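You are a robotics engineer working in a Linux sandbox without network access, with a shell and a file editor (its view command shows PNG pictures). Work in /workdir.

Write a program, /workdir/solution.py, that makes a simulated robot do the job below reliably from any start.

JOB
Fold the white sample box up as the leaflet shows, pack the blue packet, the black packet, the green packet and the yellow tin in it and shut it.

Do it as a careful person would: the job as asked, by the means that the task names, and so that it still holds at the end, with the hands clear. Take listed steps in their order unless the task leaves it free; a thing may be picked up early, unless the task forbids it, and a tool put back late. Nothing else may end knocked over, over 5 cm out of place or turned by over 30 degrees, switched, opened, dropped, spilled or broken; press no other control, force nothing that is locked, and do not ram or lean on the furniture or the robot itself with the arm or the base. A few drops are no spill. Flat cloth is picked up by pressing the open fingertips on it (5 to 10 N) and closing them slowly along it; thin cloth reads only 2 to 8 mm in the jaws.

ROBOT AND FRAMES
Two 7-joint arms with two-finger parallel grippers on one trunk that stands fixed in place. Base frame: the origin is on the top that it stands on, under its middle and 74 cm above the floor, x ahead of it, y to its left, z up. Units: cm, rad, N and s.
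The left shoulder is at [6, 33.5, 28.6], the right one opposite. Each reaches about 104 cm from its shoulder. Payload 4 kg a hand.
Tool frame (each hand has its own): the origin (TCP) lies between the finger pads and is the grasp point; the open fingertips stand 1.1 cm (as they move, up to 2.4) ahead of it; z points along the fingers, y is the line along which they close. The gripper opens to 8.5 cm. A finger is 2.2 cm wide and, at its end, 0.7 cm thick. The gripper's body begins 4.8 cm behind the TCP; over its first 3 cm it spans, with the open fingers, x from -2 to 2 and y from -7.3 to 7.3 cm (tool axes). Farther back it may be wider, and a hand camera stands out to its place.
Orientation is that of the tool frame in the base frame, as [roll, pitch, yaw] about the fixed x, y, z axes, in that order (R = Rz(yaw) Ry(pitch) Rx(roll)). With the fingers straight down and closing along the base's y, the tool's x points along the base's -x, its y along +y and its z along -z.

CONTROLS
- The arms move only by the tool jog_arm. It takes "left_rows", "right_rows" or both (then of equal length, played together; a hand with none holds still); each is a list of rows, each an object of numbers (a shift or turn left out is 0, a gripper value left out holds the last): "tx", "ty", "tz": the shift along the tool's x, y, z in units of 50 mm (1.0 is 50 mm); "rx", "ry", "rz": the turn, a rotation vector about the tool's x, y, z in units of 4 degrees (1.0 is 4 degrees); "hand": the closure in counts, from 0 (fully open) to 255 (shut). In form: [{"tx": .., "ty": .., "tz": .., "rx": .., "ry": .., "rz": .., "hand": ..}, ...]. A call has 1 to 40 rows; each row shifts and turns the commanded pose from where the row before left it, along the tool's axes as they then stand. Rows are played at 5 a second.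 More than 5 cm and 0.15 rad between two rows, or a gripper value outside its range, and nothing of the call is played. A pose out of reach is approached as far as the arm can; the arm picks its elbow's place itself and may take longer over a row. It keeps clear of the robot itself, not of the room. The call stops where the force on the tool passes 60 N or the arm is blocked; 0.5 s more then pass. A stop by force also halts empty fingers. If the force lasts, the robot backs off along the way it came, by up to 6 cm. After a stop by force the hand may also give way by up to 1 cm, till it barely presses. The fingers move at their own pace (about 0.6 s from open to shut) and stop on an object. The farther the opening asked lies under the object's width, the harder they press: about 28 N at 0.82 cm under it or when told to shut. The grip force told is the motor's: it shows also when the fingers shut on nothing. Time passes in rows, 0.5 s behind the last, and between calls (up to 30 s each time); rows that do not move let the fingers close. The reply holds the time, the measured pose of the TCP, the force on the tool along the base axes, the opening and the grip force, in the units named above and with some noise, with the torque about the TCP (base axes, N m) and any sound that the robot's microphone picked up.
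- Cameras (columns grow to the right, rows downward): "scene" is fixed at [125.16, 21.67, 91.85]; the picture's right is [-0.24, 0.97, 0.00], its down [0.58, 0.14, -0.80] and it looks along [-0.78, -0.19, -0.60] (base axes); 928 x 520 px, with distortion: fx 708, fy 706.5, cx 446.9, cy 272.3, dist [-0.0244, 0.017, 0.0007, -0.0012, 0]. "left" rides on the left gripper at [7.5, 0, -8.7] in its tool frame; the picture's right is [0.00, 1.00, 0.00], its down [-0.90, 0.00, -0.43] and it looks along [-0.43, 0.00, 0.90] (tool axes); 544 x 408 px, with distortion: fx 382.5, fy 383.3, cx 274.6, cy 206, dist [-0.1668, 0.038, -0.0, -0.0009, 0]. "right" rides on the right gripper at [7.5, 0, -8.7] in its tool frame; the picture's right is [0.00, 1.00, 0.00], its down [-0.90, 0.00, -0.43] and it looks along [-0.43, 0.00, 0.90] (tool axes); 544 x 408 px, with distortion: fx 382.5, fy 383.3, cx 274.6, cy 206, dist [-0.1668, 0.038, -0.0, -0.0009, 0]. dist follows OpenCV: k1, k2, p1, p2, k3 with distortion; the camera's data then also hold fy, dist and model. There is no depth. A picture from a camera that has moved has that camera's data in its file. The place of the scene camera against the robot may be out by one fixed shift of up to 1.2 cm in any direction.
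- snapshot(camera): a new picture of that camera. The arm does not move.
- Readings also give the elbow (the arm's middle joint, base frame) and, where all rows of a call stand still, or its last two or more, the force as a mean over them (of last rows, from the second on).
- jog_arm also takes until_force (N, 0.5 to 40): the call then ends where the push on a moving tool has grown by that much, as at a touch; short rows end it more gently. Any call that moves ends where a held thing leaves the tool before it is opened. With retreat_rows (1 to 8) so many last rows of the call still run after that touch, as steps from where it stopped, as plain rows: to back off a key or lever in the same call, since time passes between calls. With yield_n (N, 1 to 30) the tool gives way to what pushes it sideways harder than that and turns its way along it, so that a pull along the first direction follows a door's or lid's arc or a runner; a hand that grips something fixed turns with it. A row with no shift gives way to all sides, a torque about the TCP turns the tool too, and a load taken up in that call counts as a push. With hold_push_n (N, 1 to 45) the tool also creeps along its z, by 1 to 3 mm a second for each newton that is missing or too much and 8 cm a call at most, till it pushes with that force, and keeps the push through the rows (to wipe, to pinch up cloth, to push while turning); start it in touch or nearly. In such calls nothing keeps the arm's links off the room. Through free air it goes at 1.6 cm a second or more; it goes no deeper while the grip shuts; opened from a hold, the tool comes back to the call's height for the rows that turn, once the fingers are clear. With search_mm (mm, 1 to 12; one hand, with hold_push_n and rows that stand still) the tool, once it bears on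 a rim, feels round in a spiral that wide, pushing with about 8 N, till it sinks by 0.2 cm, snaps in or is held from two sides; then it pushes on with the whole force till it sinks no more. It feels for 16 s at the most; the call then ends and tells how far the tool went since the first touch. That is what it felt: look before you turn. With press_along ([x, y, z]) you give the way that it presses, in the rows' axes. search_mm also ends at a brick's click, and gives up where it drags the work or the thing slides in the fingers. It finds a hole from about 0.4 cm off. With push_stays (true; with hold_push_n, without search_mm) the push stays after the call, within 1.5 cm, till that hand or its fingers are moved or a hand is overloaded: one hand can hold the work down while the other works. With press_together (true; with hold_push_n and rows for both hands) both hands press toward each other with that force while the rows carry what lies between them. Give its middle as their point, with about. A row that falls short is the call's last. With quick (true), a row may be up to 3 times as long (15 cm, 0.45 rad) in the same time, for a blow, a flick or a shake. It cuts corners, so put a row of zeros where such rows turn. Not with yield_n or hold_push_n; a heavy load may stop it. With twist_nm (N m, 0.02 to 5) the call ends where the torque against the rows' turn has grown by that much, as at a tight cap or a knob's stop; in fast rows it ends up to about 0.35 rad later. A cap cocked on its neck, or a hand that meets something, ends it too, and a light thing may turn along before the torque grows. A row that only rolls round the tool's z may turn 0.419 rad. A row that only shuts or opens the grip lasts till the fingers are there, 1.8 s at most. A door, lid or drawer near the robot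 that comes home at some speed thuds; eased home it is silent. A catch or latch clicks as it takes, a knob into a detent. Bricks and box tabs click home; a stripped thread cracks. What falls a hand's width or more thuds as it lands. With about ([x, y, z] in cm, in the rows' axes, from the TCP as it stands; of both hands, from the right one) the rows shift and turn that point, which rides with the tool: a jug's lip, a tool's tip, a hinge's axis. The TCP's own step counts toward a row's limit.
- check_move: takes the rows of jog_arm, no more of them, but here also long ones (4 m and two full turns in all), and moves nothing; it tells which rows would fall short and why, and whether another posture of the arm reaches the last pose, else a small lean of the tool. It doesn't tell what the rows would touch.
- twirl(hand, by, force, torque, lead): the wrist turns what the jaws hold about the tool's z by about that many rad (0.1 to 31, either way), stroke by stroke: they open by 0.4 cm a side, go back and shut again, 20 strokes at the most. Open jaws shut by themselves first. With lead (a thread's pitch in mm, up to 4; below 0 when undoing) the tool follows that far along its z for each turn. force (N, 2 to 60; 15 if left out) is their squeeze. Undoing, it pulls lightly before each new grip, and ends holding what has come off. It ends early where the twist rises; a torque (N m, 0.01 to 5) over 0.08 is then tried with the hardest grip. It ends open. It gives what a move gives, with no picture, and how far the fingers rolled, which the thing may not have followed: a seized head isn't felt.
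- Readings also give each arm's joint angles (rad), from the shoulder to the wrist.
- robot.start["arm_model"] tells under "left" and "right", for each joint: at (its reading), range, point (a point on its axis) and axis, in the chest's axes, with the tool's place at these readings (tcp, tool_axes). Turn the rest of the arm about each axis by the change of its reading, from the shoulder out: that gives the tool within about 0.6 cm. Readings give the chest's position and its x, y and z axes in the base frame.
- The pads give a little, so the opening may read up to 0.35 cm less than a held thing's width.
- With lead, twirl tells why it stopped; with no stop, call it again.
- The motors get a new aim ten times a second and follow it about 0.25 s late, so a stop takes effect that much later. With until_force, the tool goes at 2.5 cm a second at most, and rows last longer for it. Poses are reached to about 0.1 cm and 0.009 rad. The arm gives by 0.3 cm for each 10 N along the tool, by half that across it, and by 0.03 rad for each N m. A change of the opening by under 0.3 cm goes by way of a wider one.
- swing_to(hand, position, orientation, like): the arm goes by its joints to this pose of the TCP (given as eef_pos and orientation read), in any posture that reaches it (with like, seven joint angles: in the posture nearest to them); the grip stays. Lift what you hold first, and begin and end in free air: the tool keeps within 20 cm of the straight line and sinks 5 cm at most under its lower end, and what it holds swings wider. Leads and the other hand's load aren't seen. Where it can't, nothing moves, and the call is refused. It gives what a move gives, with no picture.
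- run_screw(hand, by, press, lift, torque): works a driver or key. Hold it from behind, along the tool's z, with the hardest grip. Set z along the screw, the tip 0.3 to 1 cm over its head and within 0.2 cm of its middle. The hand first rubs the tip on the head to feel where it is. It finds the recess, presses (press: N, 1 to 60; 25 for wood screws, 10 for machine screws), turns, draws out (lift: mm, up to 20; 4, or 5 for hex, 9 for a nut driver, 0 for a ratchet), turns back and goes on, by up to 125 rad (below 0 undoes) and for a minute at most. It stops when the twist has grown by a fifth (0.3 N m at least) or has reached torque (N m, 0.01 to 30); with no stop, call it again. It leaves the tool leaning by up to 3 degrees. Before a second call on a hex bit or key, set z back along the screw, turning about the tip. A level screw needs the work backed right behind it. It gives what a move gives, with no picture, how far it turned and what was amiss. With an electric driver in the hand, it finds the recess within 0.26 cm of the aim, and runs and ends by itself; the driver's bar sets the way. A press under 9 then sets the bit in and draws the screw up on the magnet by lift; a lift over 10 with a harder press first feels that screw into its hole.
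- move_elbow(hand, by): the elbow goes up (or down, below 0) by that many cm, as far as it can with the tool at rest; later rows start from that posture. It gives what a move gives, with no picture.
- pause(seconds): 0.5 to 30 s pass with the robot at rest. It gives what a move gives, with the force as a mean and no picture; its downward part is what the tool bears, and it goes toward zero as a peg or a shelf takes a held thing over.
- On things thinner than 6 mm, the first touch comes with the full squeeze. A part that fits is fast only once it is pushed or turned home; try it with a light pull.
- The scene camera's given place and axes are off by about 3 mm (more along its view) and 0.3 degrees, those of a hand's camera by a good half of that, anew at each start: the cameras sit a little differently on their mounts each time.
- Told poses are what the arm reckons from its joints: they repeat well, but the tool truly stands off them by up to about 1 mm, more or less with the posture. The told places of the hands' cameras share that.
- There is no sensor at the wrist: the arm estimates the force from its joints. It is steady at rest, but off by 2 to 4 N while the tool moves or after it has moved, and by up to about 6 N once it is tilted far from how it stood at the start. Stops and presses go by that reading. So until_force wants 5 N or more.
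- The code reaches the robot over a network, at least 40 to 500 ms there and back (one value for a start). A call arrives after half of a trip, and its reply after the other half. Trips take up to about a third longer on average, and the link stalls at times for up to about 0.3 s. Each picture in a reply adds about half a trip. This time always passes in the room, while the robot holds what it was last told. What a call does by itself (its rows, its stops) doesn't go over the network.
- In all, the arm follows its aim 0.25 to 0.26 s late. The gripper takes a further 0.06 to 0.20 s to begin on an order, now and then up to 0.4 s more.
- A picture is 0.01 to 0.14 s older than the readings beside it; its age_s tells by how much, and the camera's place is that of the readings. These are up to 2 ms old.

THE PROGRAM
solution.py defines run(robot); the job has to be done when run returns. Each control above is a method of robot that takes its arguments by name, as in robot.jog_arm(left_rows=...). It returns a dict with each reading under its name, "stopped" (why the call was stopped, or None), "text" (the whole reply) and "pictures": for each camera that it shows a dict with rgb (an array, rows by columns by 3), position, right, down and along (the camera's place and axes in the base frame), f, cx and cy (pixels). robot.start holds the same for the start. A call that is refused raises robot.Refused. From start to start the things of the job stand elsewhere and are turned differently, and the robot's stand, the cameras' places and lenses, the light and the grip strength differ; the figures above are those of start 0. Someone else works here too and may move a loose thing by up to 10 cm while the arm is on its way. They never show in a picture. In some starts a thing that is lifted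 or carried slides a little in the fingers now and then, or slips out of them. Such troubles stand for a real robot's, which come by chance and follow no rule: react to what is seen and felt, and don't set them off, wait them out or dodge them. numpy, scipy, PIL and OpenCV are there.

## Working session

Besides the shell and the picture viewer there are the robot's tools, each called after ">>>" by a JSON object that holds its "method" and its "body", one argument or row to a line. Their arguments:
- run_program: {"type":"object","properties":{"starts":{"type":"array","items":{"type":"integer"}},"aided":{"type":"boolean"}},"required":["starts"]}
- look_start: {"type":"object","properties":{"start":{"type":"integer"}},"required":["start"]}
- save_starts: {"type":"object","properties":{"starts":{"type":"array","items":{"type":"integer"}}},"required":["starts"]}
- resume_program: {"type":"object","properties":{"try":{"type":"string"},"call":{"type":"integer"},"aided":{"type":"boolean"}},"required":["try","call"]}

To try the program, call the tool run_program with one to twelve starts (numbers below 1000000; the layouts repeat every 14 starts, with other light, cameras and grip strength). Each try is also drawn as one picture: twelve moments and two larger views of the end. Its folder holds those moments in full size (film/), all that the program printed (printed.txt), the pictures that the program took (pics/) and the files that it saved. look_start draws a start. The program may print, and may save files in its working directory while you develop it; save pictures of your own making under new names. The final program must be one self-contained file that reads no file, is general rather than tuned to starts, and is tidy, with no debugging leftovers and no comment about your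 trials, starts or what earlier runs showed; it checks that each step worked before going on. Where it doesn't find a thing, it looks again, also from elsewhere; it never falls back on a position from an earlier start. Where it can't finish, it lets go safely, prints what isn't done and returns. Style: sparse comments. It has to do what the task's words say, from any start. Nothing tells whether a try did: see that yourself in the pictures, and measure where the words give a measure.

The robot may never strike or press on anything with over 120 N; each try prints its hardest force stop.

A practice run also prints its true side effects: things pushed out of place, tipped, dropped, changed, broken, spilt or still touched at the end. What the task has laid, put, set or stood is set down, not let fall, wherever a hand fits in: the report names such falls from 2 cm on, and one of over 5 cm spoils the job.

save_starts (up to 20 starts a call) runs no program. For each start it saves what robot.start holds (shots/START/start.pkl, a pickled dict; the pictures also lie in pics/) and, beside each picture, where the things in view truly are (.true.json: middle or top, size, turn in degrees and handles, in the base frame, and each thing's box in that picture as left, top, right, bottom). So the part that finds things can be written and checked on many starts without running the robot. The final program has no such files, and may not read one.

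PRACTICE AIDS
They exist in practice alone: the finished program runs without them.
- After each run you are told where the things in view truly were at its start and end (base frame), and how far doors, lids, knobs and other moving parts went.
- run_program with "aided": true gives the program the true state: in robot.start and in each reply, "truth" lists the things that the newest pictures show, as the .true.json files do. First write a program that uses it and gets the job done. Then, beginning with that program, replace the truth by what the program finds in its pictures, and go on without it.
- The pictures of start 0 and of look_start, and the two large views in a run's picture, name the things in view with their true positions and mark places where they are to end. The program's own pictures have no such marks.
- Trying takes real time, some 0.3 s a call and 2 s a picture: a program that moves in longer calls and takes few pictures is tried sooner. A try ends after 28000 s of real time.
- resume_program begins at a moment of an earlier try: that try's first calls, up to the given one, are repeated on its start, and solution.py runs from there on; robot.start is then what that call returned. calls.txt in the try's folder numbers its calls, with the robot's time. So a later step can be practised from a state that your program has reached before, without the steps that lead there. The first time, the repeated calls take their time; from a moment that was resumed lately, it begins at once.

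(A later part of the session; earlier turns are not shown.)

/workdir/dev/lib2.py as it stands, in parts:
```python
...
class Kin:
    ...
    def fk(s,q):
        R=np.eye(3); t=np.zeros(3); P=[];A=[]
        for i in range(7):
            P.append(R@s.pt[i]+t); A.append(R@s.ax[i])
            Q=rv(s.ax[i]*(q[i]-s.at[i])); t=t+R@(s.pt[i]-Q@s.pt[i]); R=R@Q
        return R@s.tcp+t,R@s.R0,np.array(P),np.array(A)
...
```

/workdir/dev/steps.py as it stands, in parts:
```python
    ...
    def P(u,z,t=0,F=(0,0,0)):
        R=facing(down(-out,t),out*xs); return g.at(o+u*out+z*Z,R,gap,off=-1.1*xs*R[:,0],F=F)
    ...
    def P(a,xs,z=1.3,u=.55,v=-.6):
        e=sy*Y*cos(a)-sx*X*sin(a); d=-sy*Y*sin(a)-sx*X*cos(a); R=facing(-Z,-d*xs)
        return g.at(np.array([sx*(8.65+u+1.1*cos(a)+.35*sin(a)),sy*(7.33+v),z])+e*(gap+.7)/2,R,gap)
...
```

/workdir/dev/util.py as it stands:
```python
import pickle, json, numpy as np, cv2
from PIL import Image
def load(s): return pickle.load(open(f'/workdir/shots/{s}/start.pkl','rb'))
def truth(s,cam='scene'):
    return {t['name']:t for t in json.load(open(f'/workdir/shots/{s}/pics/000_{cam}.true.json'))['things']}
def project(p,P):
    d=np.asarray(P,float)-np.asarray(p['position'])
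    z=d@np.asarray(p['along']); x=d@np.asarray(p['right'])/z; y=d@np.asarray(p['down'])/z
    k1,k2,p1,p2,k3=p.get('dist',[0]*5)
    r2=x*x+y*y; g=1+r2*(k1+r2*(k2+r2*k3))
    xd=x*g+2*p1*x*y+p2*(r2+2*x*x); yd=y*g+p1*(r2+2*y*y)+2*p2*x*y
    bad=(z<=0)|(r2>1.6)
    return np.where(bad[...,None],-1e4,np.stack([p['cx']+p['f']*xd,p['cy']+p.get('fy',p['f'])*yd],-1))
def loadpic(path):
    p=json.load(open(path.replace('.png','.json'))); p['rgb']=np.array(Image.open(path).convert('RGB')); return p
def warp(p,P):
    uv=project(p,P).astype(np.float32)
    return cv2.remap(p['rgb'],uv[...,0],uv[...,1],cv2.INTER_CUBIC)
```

View /workdir/start0/pics/000_scene.png

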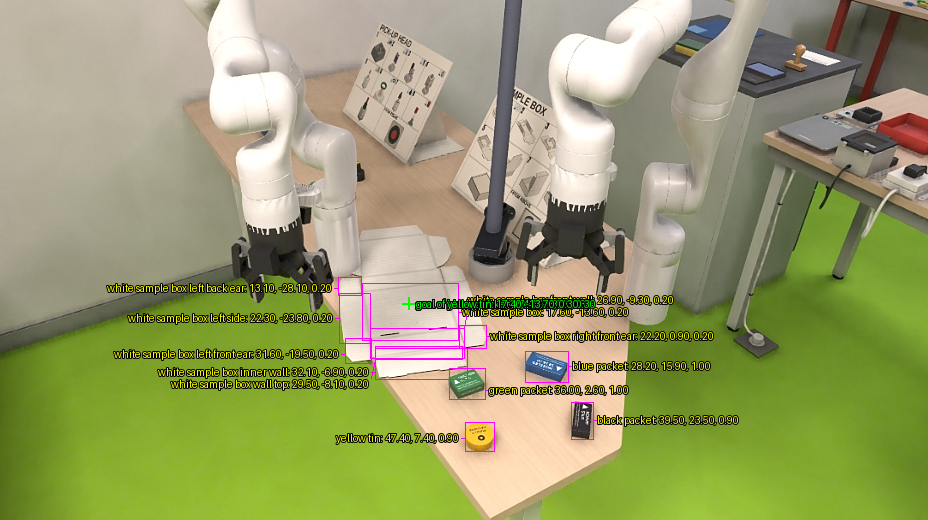

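```bash
cd /workdir/dev; python3 tmap2.py; python3 - <<'E'
from util import *
for s in range(14):
    T=truth(s); print(s,[(k,v.get('centre'),v.get('yaw')) for k,v in T.items() if 'sample box' not in k])
E
```

```text
0 [('blue packet', [28.2, 15.9, 1.0], -103.0), ('black packet', [39.5, 23.5, 0.9], 2.0), ('green packet', [36.0, 2.6, 1.0], 130.0), ('yellow tin', [47.4, 7.4, 0.9], -61.0)]
1 [('blue packet', [24.3, 20.4, 1.0], 63.0), ('black packet', [17.2, 39.5, 0.9], 168.0), ('green packet', [8.2, 20.2, 1.0], -164.0), ('yellow tin', [17.0, 29.1, 0.9], 103.0)]
2 [('blue packet', [46.5, 48.9, 1.0], 28.0), ('black packet', [48.5, 38.6, 0.9], 121.0), ('green packet', [58.2, 46.3, 1.0], 162.0), ('yellow tin', [58.8, 56.2, 0.9], -67.0), ('leaflet', [20.0, -5.5, 13.3], 94.0)]
3 [('blue packet', [46.6, 55.0, 1.0], 81.0), ('black packet', [49.0, 46.0, 0.9], 76.0), ('green packet', [37.4, 41.7, 1.0], -86.0), ('yellow tin', [57.4, 53.3, 0.9], 143.0), ('leaflet', [18.8, 3.8, 13.3], 100.0)]
4 [('blue packet', [43.9, -49.1, 1.0], -65.0), ('black packet', [36.5, -51.3, 0.9], -43.0), ('green packet', [45.0, -19.1, 1.0], 74.0), ('yellow tin', [25.6, -57.4, 0.9], 0.0), ('leaflet', [27.0, 8.3, 13.3], -55.0)]
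5 [('black packet', [31.7, -34.6, 0.9], -74.0), ('green packet', [39.3, -39.4, 1.0], -49.0), ('leaflet', [26.5, 8.0, 13.3], -49.0)]
6 [('blue packet', [55.5, 30.8, 1.0], 26.0), ('black packet', [55.7, 39.6, 0.9], 57.0), ('green packet', [41.2, 34.3, 1.0], 163.0), ('yellow tin', [31.4, 30.2, 0.9], -103.0), ('leaflet', [18.5, -4.0, 13.3], 88.0)]
7 [('blue packet', [45.0, 42.5, 1.0], 176.0), ('black packet', [42.9, 56.3, 0.9], 22.0), ('green packet', [53.5, 51.1, 1.0], 156.0), ('yellow tin', [61.8, 44.5, 0.9], -1.0), ('leaflet', [16.5, -5.2, 13.3], 90.0)]
8 [('blue packet', [46.9, 22.1, 1.0], -132.0), ('black packet', [39.3, 15.0, 0.9], 98.0), ('green packet', [23.9, 27.3, 1.0], -176.0), ('yellow tin', [41.2, 29.8, 0.9], 13.0)]
9 [('blue packet', [59.3, 45.4, 1.0], -92.0), ('black packet', [52.9, 36.4, 0.9], 36.0), ('green packet', [32.2, 41.6, 1.0], -13.0), ('yellow tin', [50.1, 53.6, 0.9], -165.0), ('leaflet', [19.9, -4.7, 13.3], 92.0)]
10 [('blue packet', [39.7, 2.4, 1.0], 106.0), ('black packet', [4.0, 10.5, 0.9], -104.0), ('green packet', [32.0, 9.2, 1.0], 93.0), ('yellow tin', [26.0, 16.2, 0.9], 25.0)]
11 [('blue packet', [28.6, 16.1, 1.0], 104.0), ('black packet', [27.9, 28.1, 0.9], -35.0), ('green packet', [1.5, 24.2, 1.0], -175.0), ('yellow tin', [17.9, 22.7, 0.9], 78.0)]
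12 [('blue packet', [33.4, -12.9, 1.0], -136.0), ('black packet', [12.2, 11.3, 0.9], -162.0), ('green packet', [26.6, 7.0, 1.0], -69.0), ('yellow tin', [35.1, -2.1, 0.9], 135.0)]
13 [('blue packet', [37.2, 46.2, 1.0], -60.0), ('black packet', [45.3, 37.4, 0.9], -130.0), ('green packet', [55.3, 44.0, 1.0], 177.0), ('yellow tin', [57.2, 52.9, 0.9], -38.0), ('leaflet', [17.4, 0.6, 13.3], 92.0)]
```

View /workdir/dev/v.png

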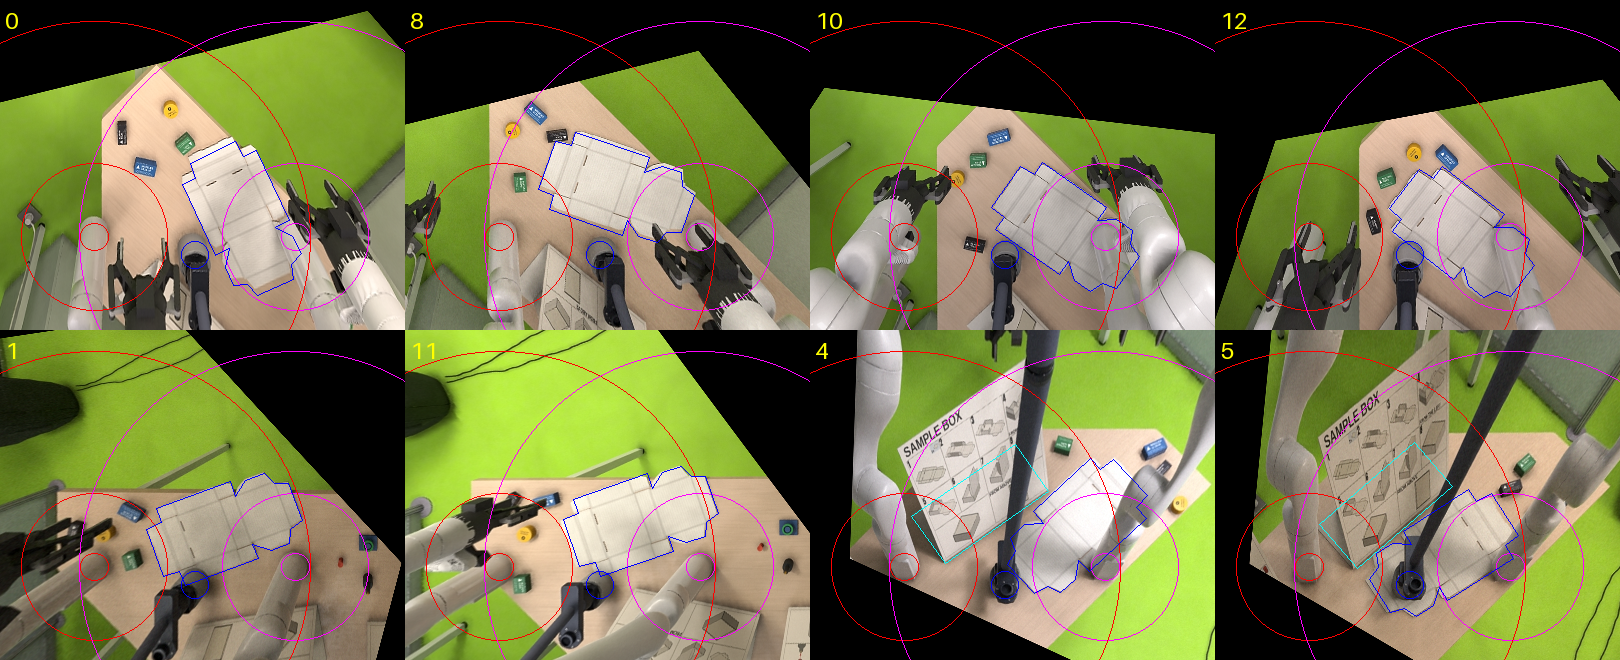

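View /workdir/dev/w.png

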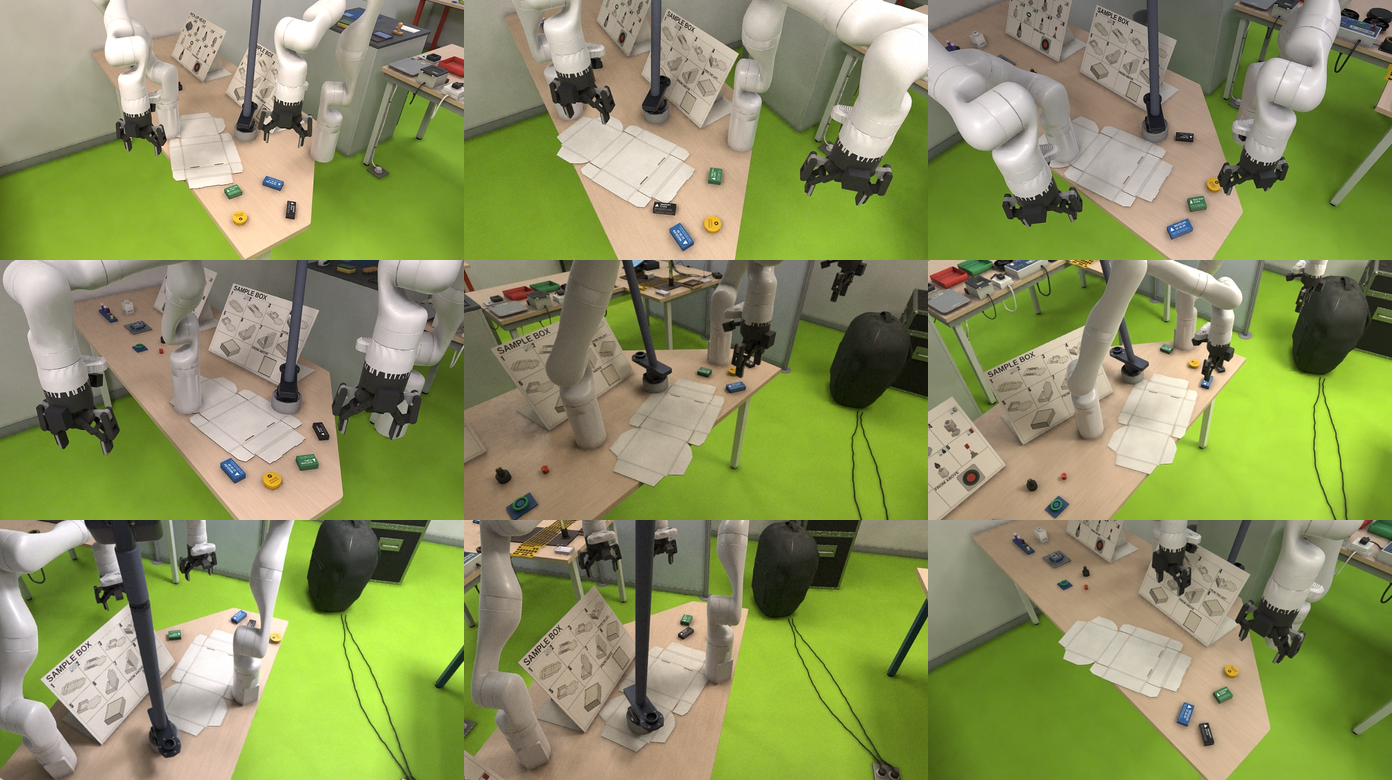

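```bash
cd /workdir; for r in 023 024 025 029; do echo "=== $r"; sed -n '/^def run/,$p' runs/${r}_start7/solution.py; done; cat > dev/mont.py <<'E'
import sys,glob,numpy as np
from PIL import Image,ImageDraw
def mont(files,out,cols=4,w=400,h=300):
    M=Image.new('RGB',(w*cols,h*((len(files)+cols-1)//cols)))
    for i,f in enumerate(files):
        im=Image.open(f).convert('RGB') if isinstance(f,str) else Image.fromarray(f).convert('RGB')
        im=im.copy(); im.thumbnail((w,h),Image.LANCZOS)
        if isinstance(f,str): ImageDraw.Draw(im).text((3,3),'/'.join(f.split('/')[-3::2]),fill='red',font_size=13)
        M.paste(im,((i%cols)*w,(i//cols)*h))
    M.save(out)
if __name__=='__main__':
    mont(sys.argv[4:],'/workdir/dev/v.png',*map(int,sys.argv[1:4]))
E
python3 dev/mont.py 4 400 300 $(ls runs/030_start4/pics/*.png | sed -n '4,16p')
```

```text
=== 023
def run(robot):
    g=Rig(robot); g.snap('scene'); g.box(); h='left'; p,R=g.cmd[h]
    g.snap('right'); 
    for k,v in g.fresh.items():
        if 'wall' in k: log(k,v)
    g.lift('right',5); g.go('right',[g.at((0,-1,1),facing(down(-Y,12),Y),0)],1); g.snap('right'); g.snap('left')
    g.go(h,[(p,R,1.3)]*3); g.snap('right')
    g.go(h,[(p,R,3)]*3); g.snap('right')
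=== 024
def run(robot):
    g=Rig(robot); g.snap('scene'); g.box(); h='left'; p,R=g.cmd[h]
    def show(tag): g.show(h,tag); g.angles()
    g.go(h,[(p-.6*Z,R,.3)]*3,.2); show('.3')
    g.go(h,[(p-.6*Z,R,0)]*3,.2); show('0')
    for z in (.9,1.2,1.5):
        g.go(h,[(p-z*Z,R)],.2); show(z)
    for y in (-.5,.5,0):
        g.go(h,[(p-z*Z+g.V(0,y,0),R)],.2); show(y)
    for gap in (1.3,3):
        g.go(h,[(p-z*Z,R,gap)]*3); show(gap)
    g.go(h,[(p+2*Z,R,3)]); g.lift(h,12); show('end'); g.snap(h)
=== 025
def run(robot):
    g=Rig(robot); g.snap('scene'); g.box(); g.lift('right',12)
    R=facing(down(-Y,25.5),-Y)
    g.travel({'left':g.at((0,-22,14),facing(-Z,-X)),'right':g.at((0,25,20),R)},14); g.snap('right'); g.angles()
    log(g.q('left'),g.q('right'),g.c,g.B)
    for k,v in g.truth.items(): log(k,v.get('handles'),v.get('pivot'))
=== 029
def run(robot):
    g=Rig(robot); g.snap('scene'); g.box(); g.mute=('ear','side','front','inner','top','wing'); h='left'; w='right'
    def Q(y,z,t=0,F=(0,0,0)):
        R=facing(down(Y,t),-Y); return g.at((0,y,z),R,off=-1.1*R[:,0],F=F)
    def show(tag,k=w): g.show(k,tag); g.angles()
    for z in (7,6.2):
        g.go(h,[Q(-3,z,0)],.7); show('down',h)
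    g.go(h,[Q(-3,5.4,0,-8*Z)],.5); show('down',h); g.wait(3)
    p,R=g.cmd[w]; g.go(w,[(p+1.2*Z,R)],.4); show('w off'); g.lift(w,14)
    g.go(h,[Q(-3,6.2,0)],.3); show('h off',h); g.lift(h,12); show('end'); g.wait(20); show('end')
```

View /workdir/dev/v.png

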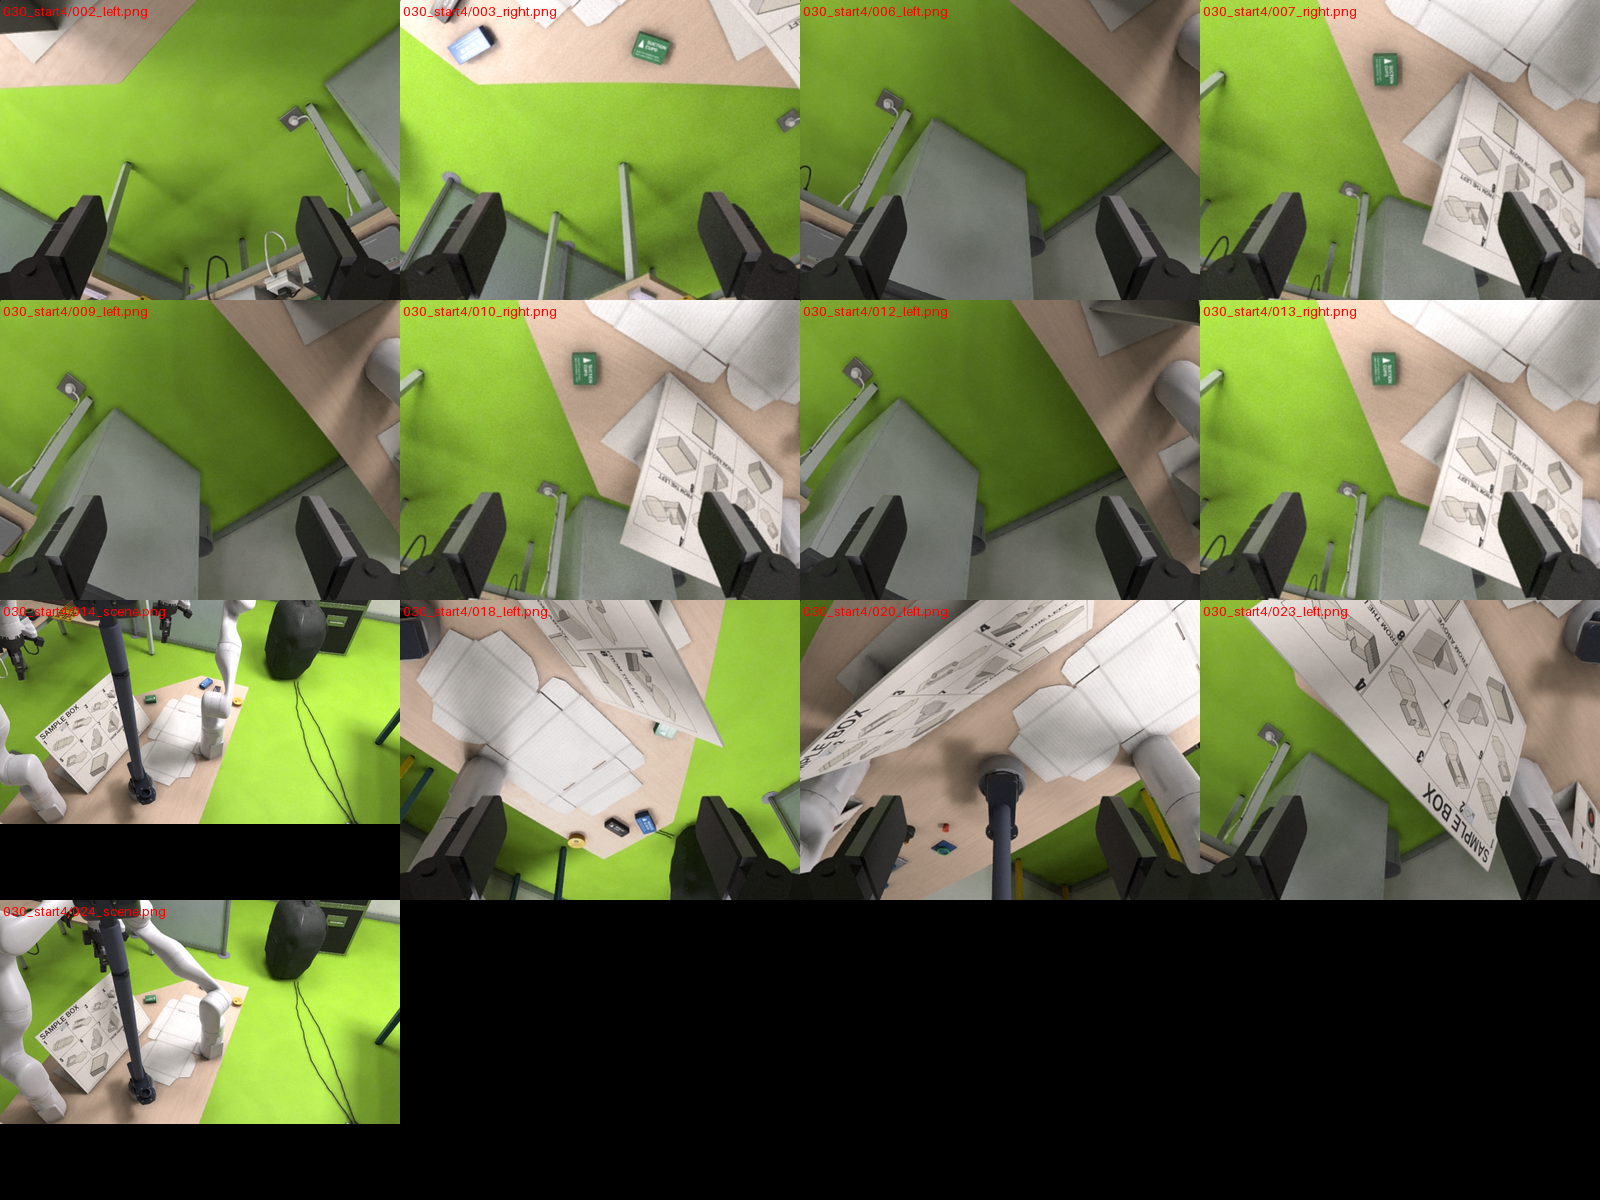

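```bash
cd /workdir/dev; cat > t.py <<'E'
exec(open('lib2.py').read())
from util import *
for s in (0,4,7):
  st=load(s)
  print({k:st[k] for k in st if 'chest' in k})
  for h in('left','right'):
    k=Kin(st,h)
    q=np.zeros(7); p,R,P,A=k.fk(q)
    if s==0: print(h,p,R,P,A,k.lim,sep='\n')
    q=np.array([0,.5,0,1.5,0,np.pi-2,0]); p,R,P,A=k.fk(q); print(p,R[:,0],R[:,2],P[[1,3,5]].ravel())
print(st.keys()); print(st['pictures']['left'].keys()); print(st['text'][-1500:])
E
python3 t.py; for s in 0 1 2 3 4 5 6 7 8 9 10 11 12 13; do python3 -c "
from util import *
st=load($s); print($s,st['left_eef_pos'],st['right_eef_pos'],st['left_orientation'],st['left_joint angles'],st['pictures']['scene']['position'])"; done
```

```text
{'chest position': [0.0, 0.01, 28.59], 'chest axes': [[1.0, 0.0002, 0.0], [-0.0002, 1.0, 0.0], [0.0, 0.0, 1.0]]}
left
[  5.99  32.88 133.05]
[[-1.  0.  0.]
 [-0. -1.  0.]
 [ 0.  0.  1.]]
[[  5.99  33.01  15.76]
 [  5.99  33.55  28.59]
 [  5.99  34.19  49.63]
 [  5.99  33.55  70.67]
 [  6.    32.91  91.52]
 [  6.    32.9  102.1 ]
 [  5.99  32.88 118.85]]
[[ 0.  0. -1.]
 [-0.  1.  0.]
 [ 0.  0.  1.]
 [-0.  1.  0.]
 [ 0.  0.  1.]
 [-0.  1. -0.]
 [ 0.  0.  1.]]
[[-3.05  3.05]
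 [-2.2   2.2 ]
 [-3.05  3.05]
 [ 0.03  2.53]
 [-3.05  3.05]
 [-2.04  2.04]
 [-3.05  3.05]]
[54.76 32.9  21.48] [ 1.  0. -0.] [-0.  0. -1.] [ 5.99 33.55 28.59 26.17 33.55 65.52 54.75 32.91 52.43]
right
[  6.   -32.85 133.06]
[[-1.  0.  0.]
 [-0. -1. -0.]
 [ 0. -0.  1.]]
[[  6.01 -32.99  15.76]
 [  6.01 -33.53  28.59]
 [  6.   -34.16  49.63]
 [  6.   -33.53  70.66]
 [  5.99 -32.89  91.51]
 [  5.99 -32.87 102.11]
 [  6.   -32.85 118.85]]
[[ 0.  0.  1.]
 [-0.  1.  0.]
 [ 0. -0. -1.]
 [-0.  1.  0.]
 [ 0.  0. -1.]
 [-0.  1.  0.]
 [-0.  0. -1.]]
[[-3.05  3.05]
 [-2.2   2.2 ]
 [-3.05  3.05]
 [ 0.03  2.53]
 [-3.05  3.05]
 [-2.04  2.04]
 [-3.05  3.05]]
[ 54.76 -32.84  21.49] [ 1.  0. -0.] [-0. -0. -1.] [  6.01 -33.53  28.59  26.17 -33.52  65.52  54.76 -32.85  52.44]
{'chest position': [0.01, 0.01, 28.59], 'chest axes': [[1.0, 0.0, 0.0], [0.0, 1.0, 0.0], [0.0, 0.0, 1.0]]}
[54.76 32.86 21.49] [1. 0. 0.] [ 0. -0. -1.] [ 6.01 33.54 28.59 26.18 33.55 65.52 54.77 32.89 52.44]
[ 54.77 -32.86  21.48] [ 1.  0. -0.] [-0.  0. -1.] [  6.01 -33.52  28.59  26.18 -33.52  65.52  54.77 -32.87  52.43]
{'chest position': [0.01, 0.02, 28.57], 'chest axes': [[1.0, -0.0002, 0.0], [0.0002, 1.0, 0.0], [0.0, 0.0, 1.0]]}
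[54.78 32.88 21.47] [ 1. -0.  0.] [ 0.  0. -1.] [ 6.01 33.55 28.57 26.19 33.54 65.49 54.78 32.89 52.42]
[ 54.76 -32.86  21.47] [ 1. -0. -0.] [-0. -0. -1.] [  6.01 -33.52  28.57  26.18 -33.53  65.5   54.76 -32.87  52.42]
dict_keys(['stopped', 'text', 'clock', 'left_eef_pos', 'left_orientation', 'left_force', 'left_moment', 'left_finger_gap', 'left_gripper_force', 'left_joint angles', 'left_elbow', 'right_eef_pos', 'right_orientation', 'right_force', 'right_moment', 'right_finger_gap', 'right_gripper_force', 'right_joint angles', 'right_elbow', 'chest position', 'chest axes', 'pictures', 'arm_model'])
dict_keys(['position', 'right', 'down', 'along', 'f', 'cx', 'cy', 'fy', 'dist', 'model', 'age_s', 'rgb'])
clock: 0.0
left_eef_pos: [42.9, 45.83, 27.59]
left_orientation: [3.14, 0.002, -3.141]
left_force: [0.0, 0.0, 0.0]
left_moment: [0.0, 0.0, 0.0]
left_finger_gap: 8.51
left_gripper_force: 0.1
left_joint angles: [0.251, 0.265, 0.756, 1.719, -0.19, 1.23, -2.592]
left_elbow: [17.29, 30.79, 69.1]
right_eef_pos: [37.5, 2.89, 28.12]
right_orientation: [3.14, 0.0, -3.141]
right_force: [0.0, 0.0, 0.0]
right_moment: [0.0, 0.0, 0.0]
right_finger_gap: 8.51
right_gripper_force: 0.1
right_joint angles: [0.857, 0.422, 0.016, 1.401, -0.009, 1.316, 2.3]
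right_elbow: [17.69, -20.29, 66.89]
chest position: [0.01, 0.02, 28.57]
chest axes: [[1.0, -0.0002, 0.0], [0.0002, 1.0, 0.0], [0.0, 0.0, 1.0]]
0 [42.27, 18.15, 31.28] [49.53, -22.32, 25.97] [-3.142, 0.0, -3.14] [-0.089, 0.262, -0.616, 1.588, 0.155, 1.34, 2.594] [125.16  21.67  91.85]
1 [40.07, 59.73, 31.25] [37.45, 4.17, 23.59] [3.141, 0.0, -3.141] [-0.496, 0.302, 0.237, 1.485, -0.072, 1.363, -2.403] [ 70.37 -56.78  65.8 ]
2 [42.07, 62.31, 26.19] [37.34, 4.62, 28.35] [3.141, 0.0, 3.141] [-0.541, 0.408, 0.215, 1.496, -0.089, 1.248, -2.377] [80.25 74.17 91.41]
3 [47.59, 53.35, 33.02] [37.11, 6.32, 24.72] [-3.142, 0.002, 3.14] [0.024, 0.419, 0.763, 1.349, -0.286, 1.484, -2.424] [ 92.98 -24.39  83.67]
4 [45.98, -0.79, 24.22] [49.87, -33.59, 24.4] [-3.142, 0.0, 3.138] [0.661, 0.56, -0.066, 1.306, 0.037, 1.278, 2.417] [-60.38   6.16 108.42]
5 [45.22, -8.55, 30.51] [50.01, -33.54, 24.47] [-3.14, 0.002, -3.141] [0.691, 0.674, -0.281, 0.925, 0.175, 1.56, 2.229] [-67.36  23.8   93.22]
6 [44.31, 39.59, 33.11] [37.45, 3.34, 26.26] [-3.142, 0.002, -3.142] [0.504, 0.232, 0.866, 1.588, -0.178, 1.401, -2.765] [90.23 53.91 81.83]
7 [42.9, 45.83, 27.59] [37.5, 2.89, 28.12] [3.14, 0.002, -3.141] [0.251, 0.265, 0.756, 1.719, -0.19, 1.23, -2.592] [113.76 -39.5   66.12]
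8 [47.59, 53.11, 33.2] [37.47, -3.66, 32.09] [-3.141, 0.0, 3.142] [0.038, 0.419, 0.775, 1.346, -0.29, 1.491, -2.428] [90.98 34.11 87.15]
9 [36.04, 54.66, 34.16] [37.57, 2.71, 33.19] [-3.142, -0.002, 3.138] [-0.267, 0.145, 0.426, 1.6, -0.059, 1.412, -2.44] [100.   -41.02  66.28]
10 [43.1, 15.95, 26.77] [46.23, -28.6, 28.07] [-3.142, 0.0, -3.142] [-0.066, 0.354, -0.677, 1.644, 0.232, 1.227, 2.482] [ 80.06 -11.49  90.93]
11 [49.1, 52.86, 28.7] [37.64, 0.52, 23.2] [3.141, 0.0, -3.141] [-0.038, 0.449, 0.621, 1.414, -0.26, 1.361, -2.475] [ 76.2  -87.69 108.37]
12 [43.53, 14.86, 28.27] [54.72, -38.75, 25.5] [3.141, 0.0, -3.14] [-0.024, 0.356, -0.658, 1.585, 0.223, 1.279, 2.473] [99.25 -2.4  72.53]
13 [49.97, 52.43, 24.22] [37.62, 2.43, 27.85] [3.141, 0.0, -3.142] [0.005, 0.51, 0.674, 1.491, -0.325, 1.255, -2.435] [ 69.45 -43.92  79.52]
```

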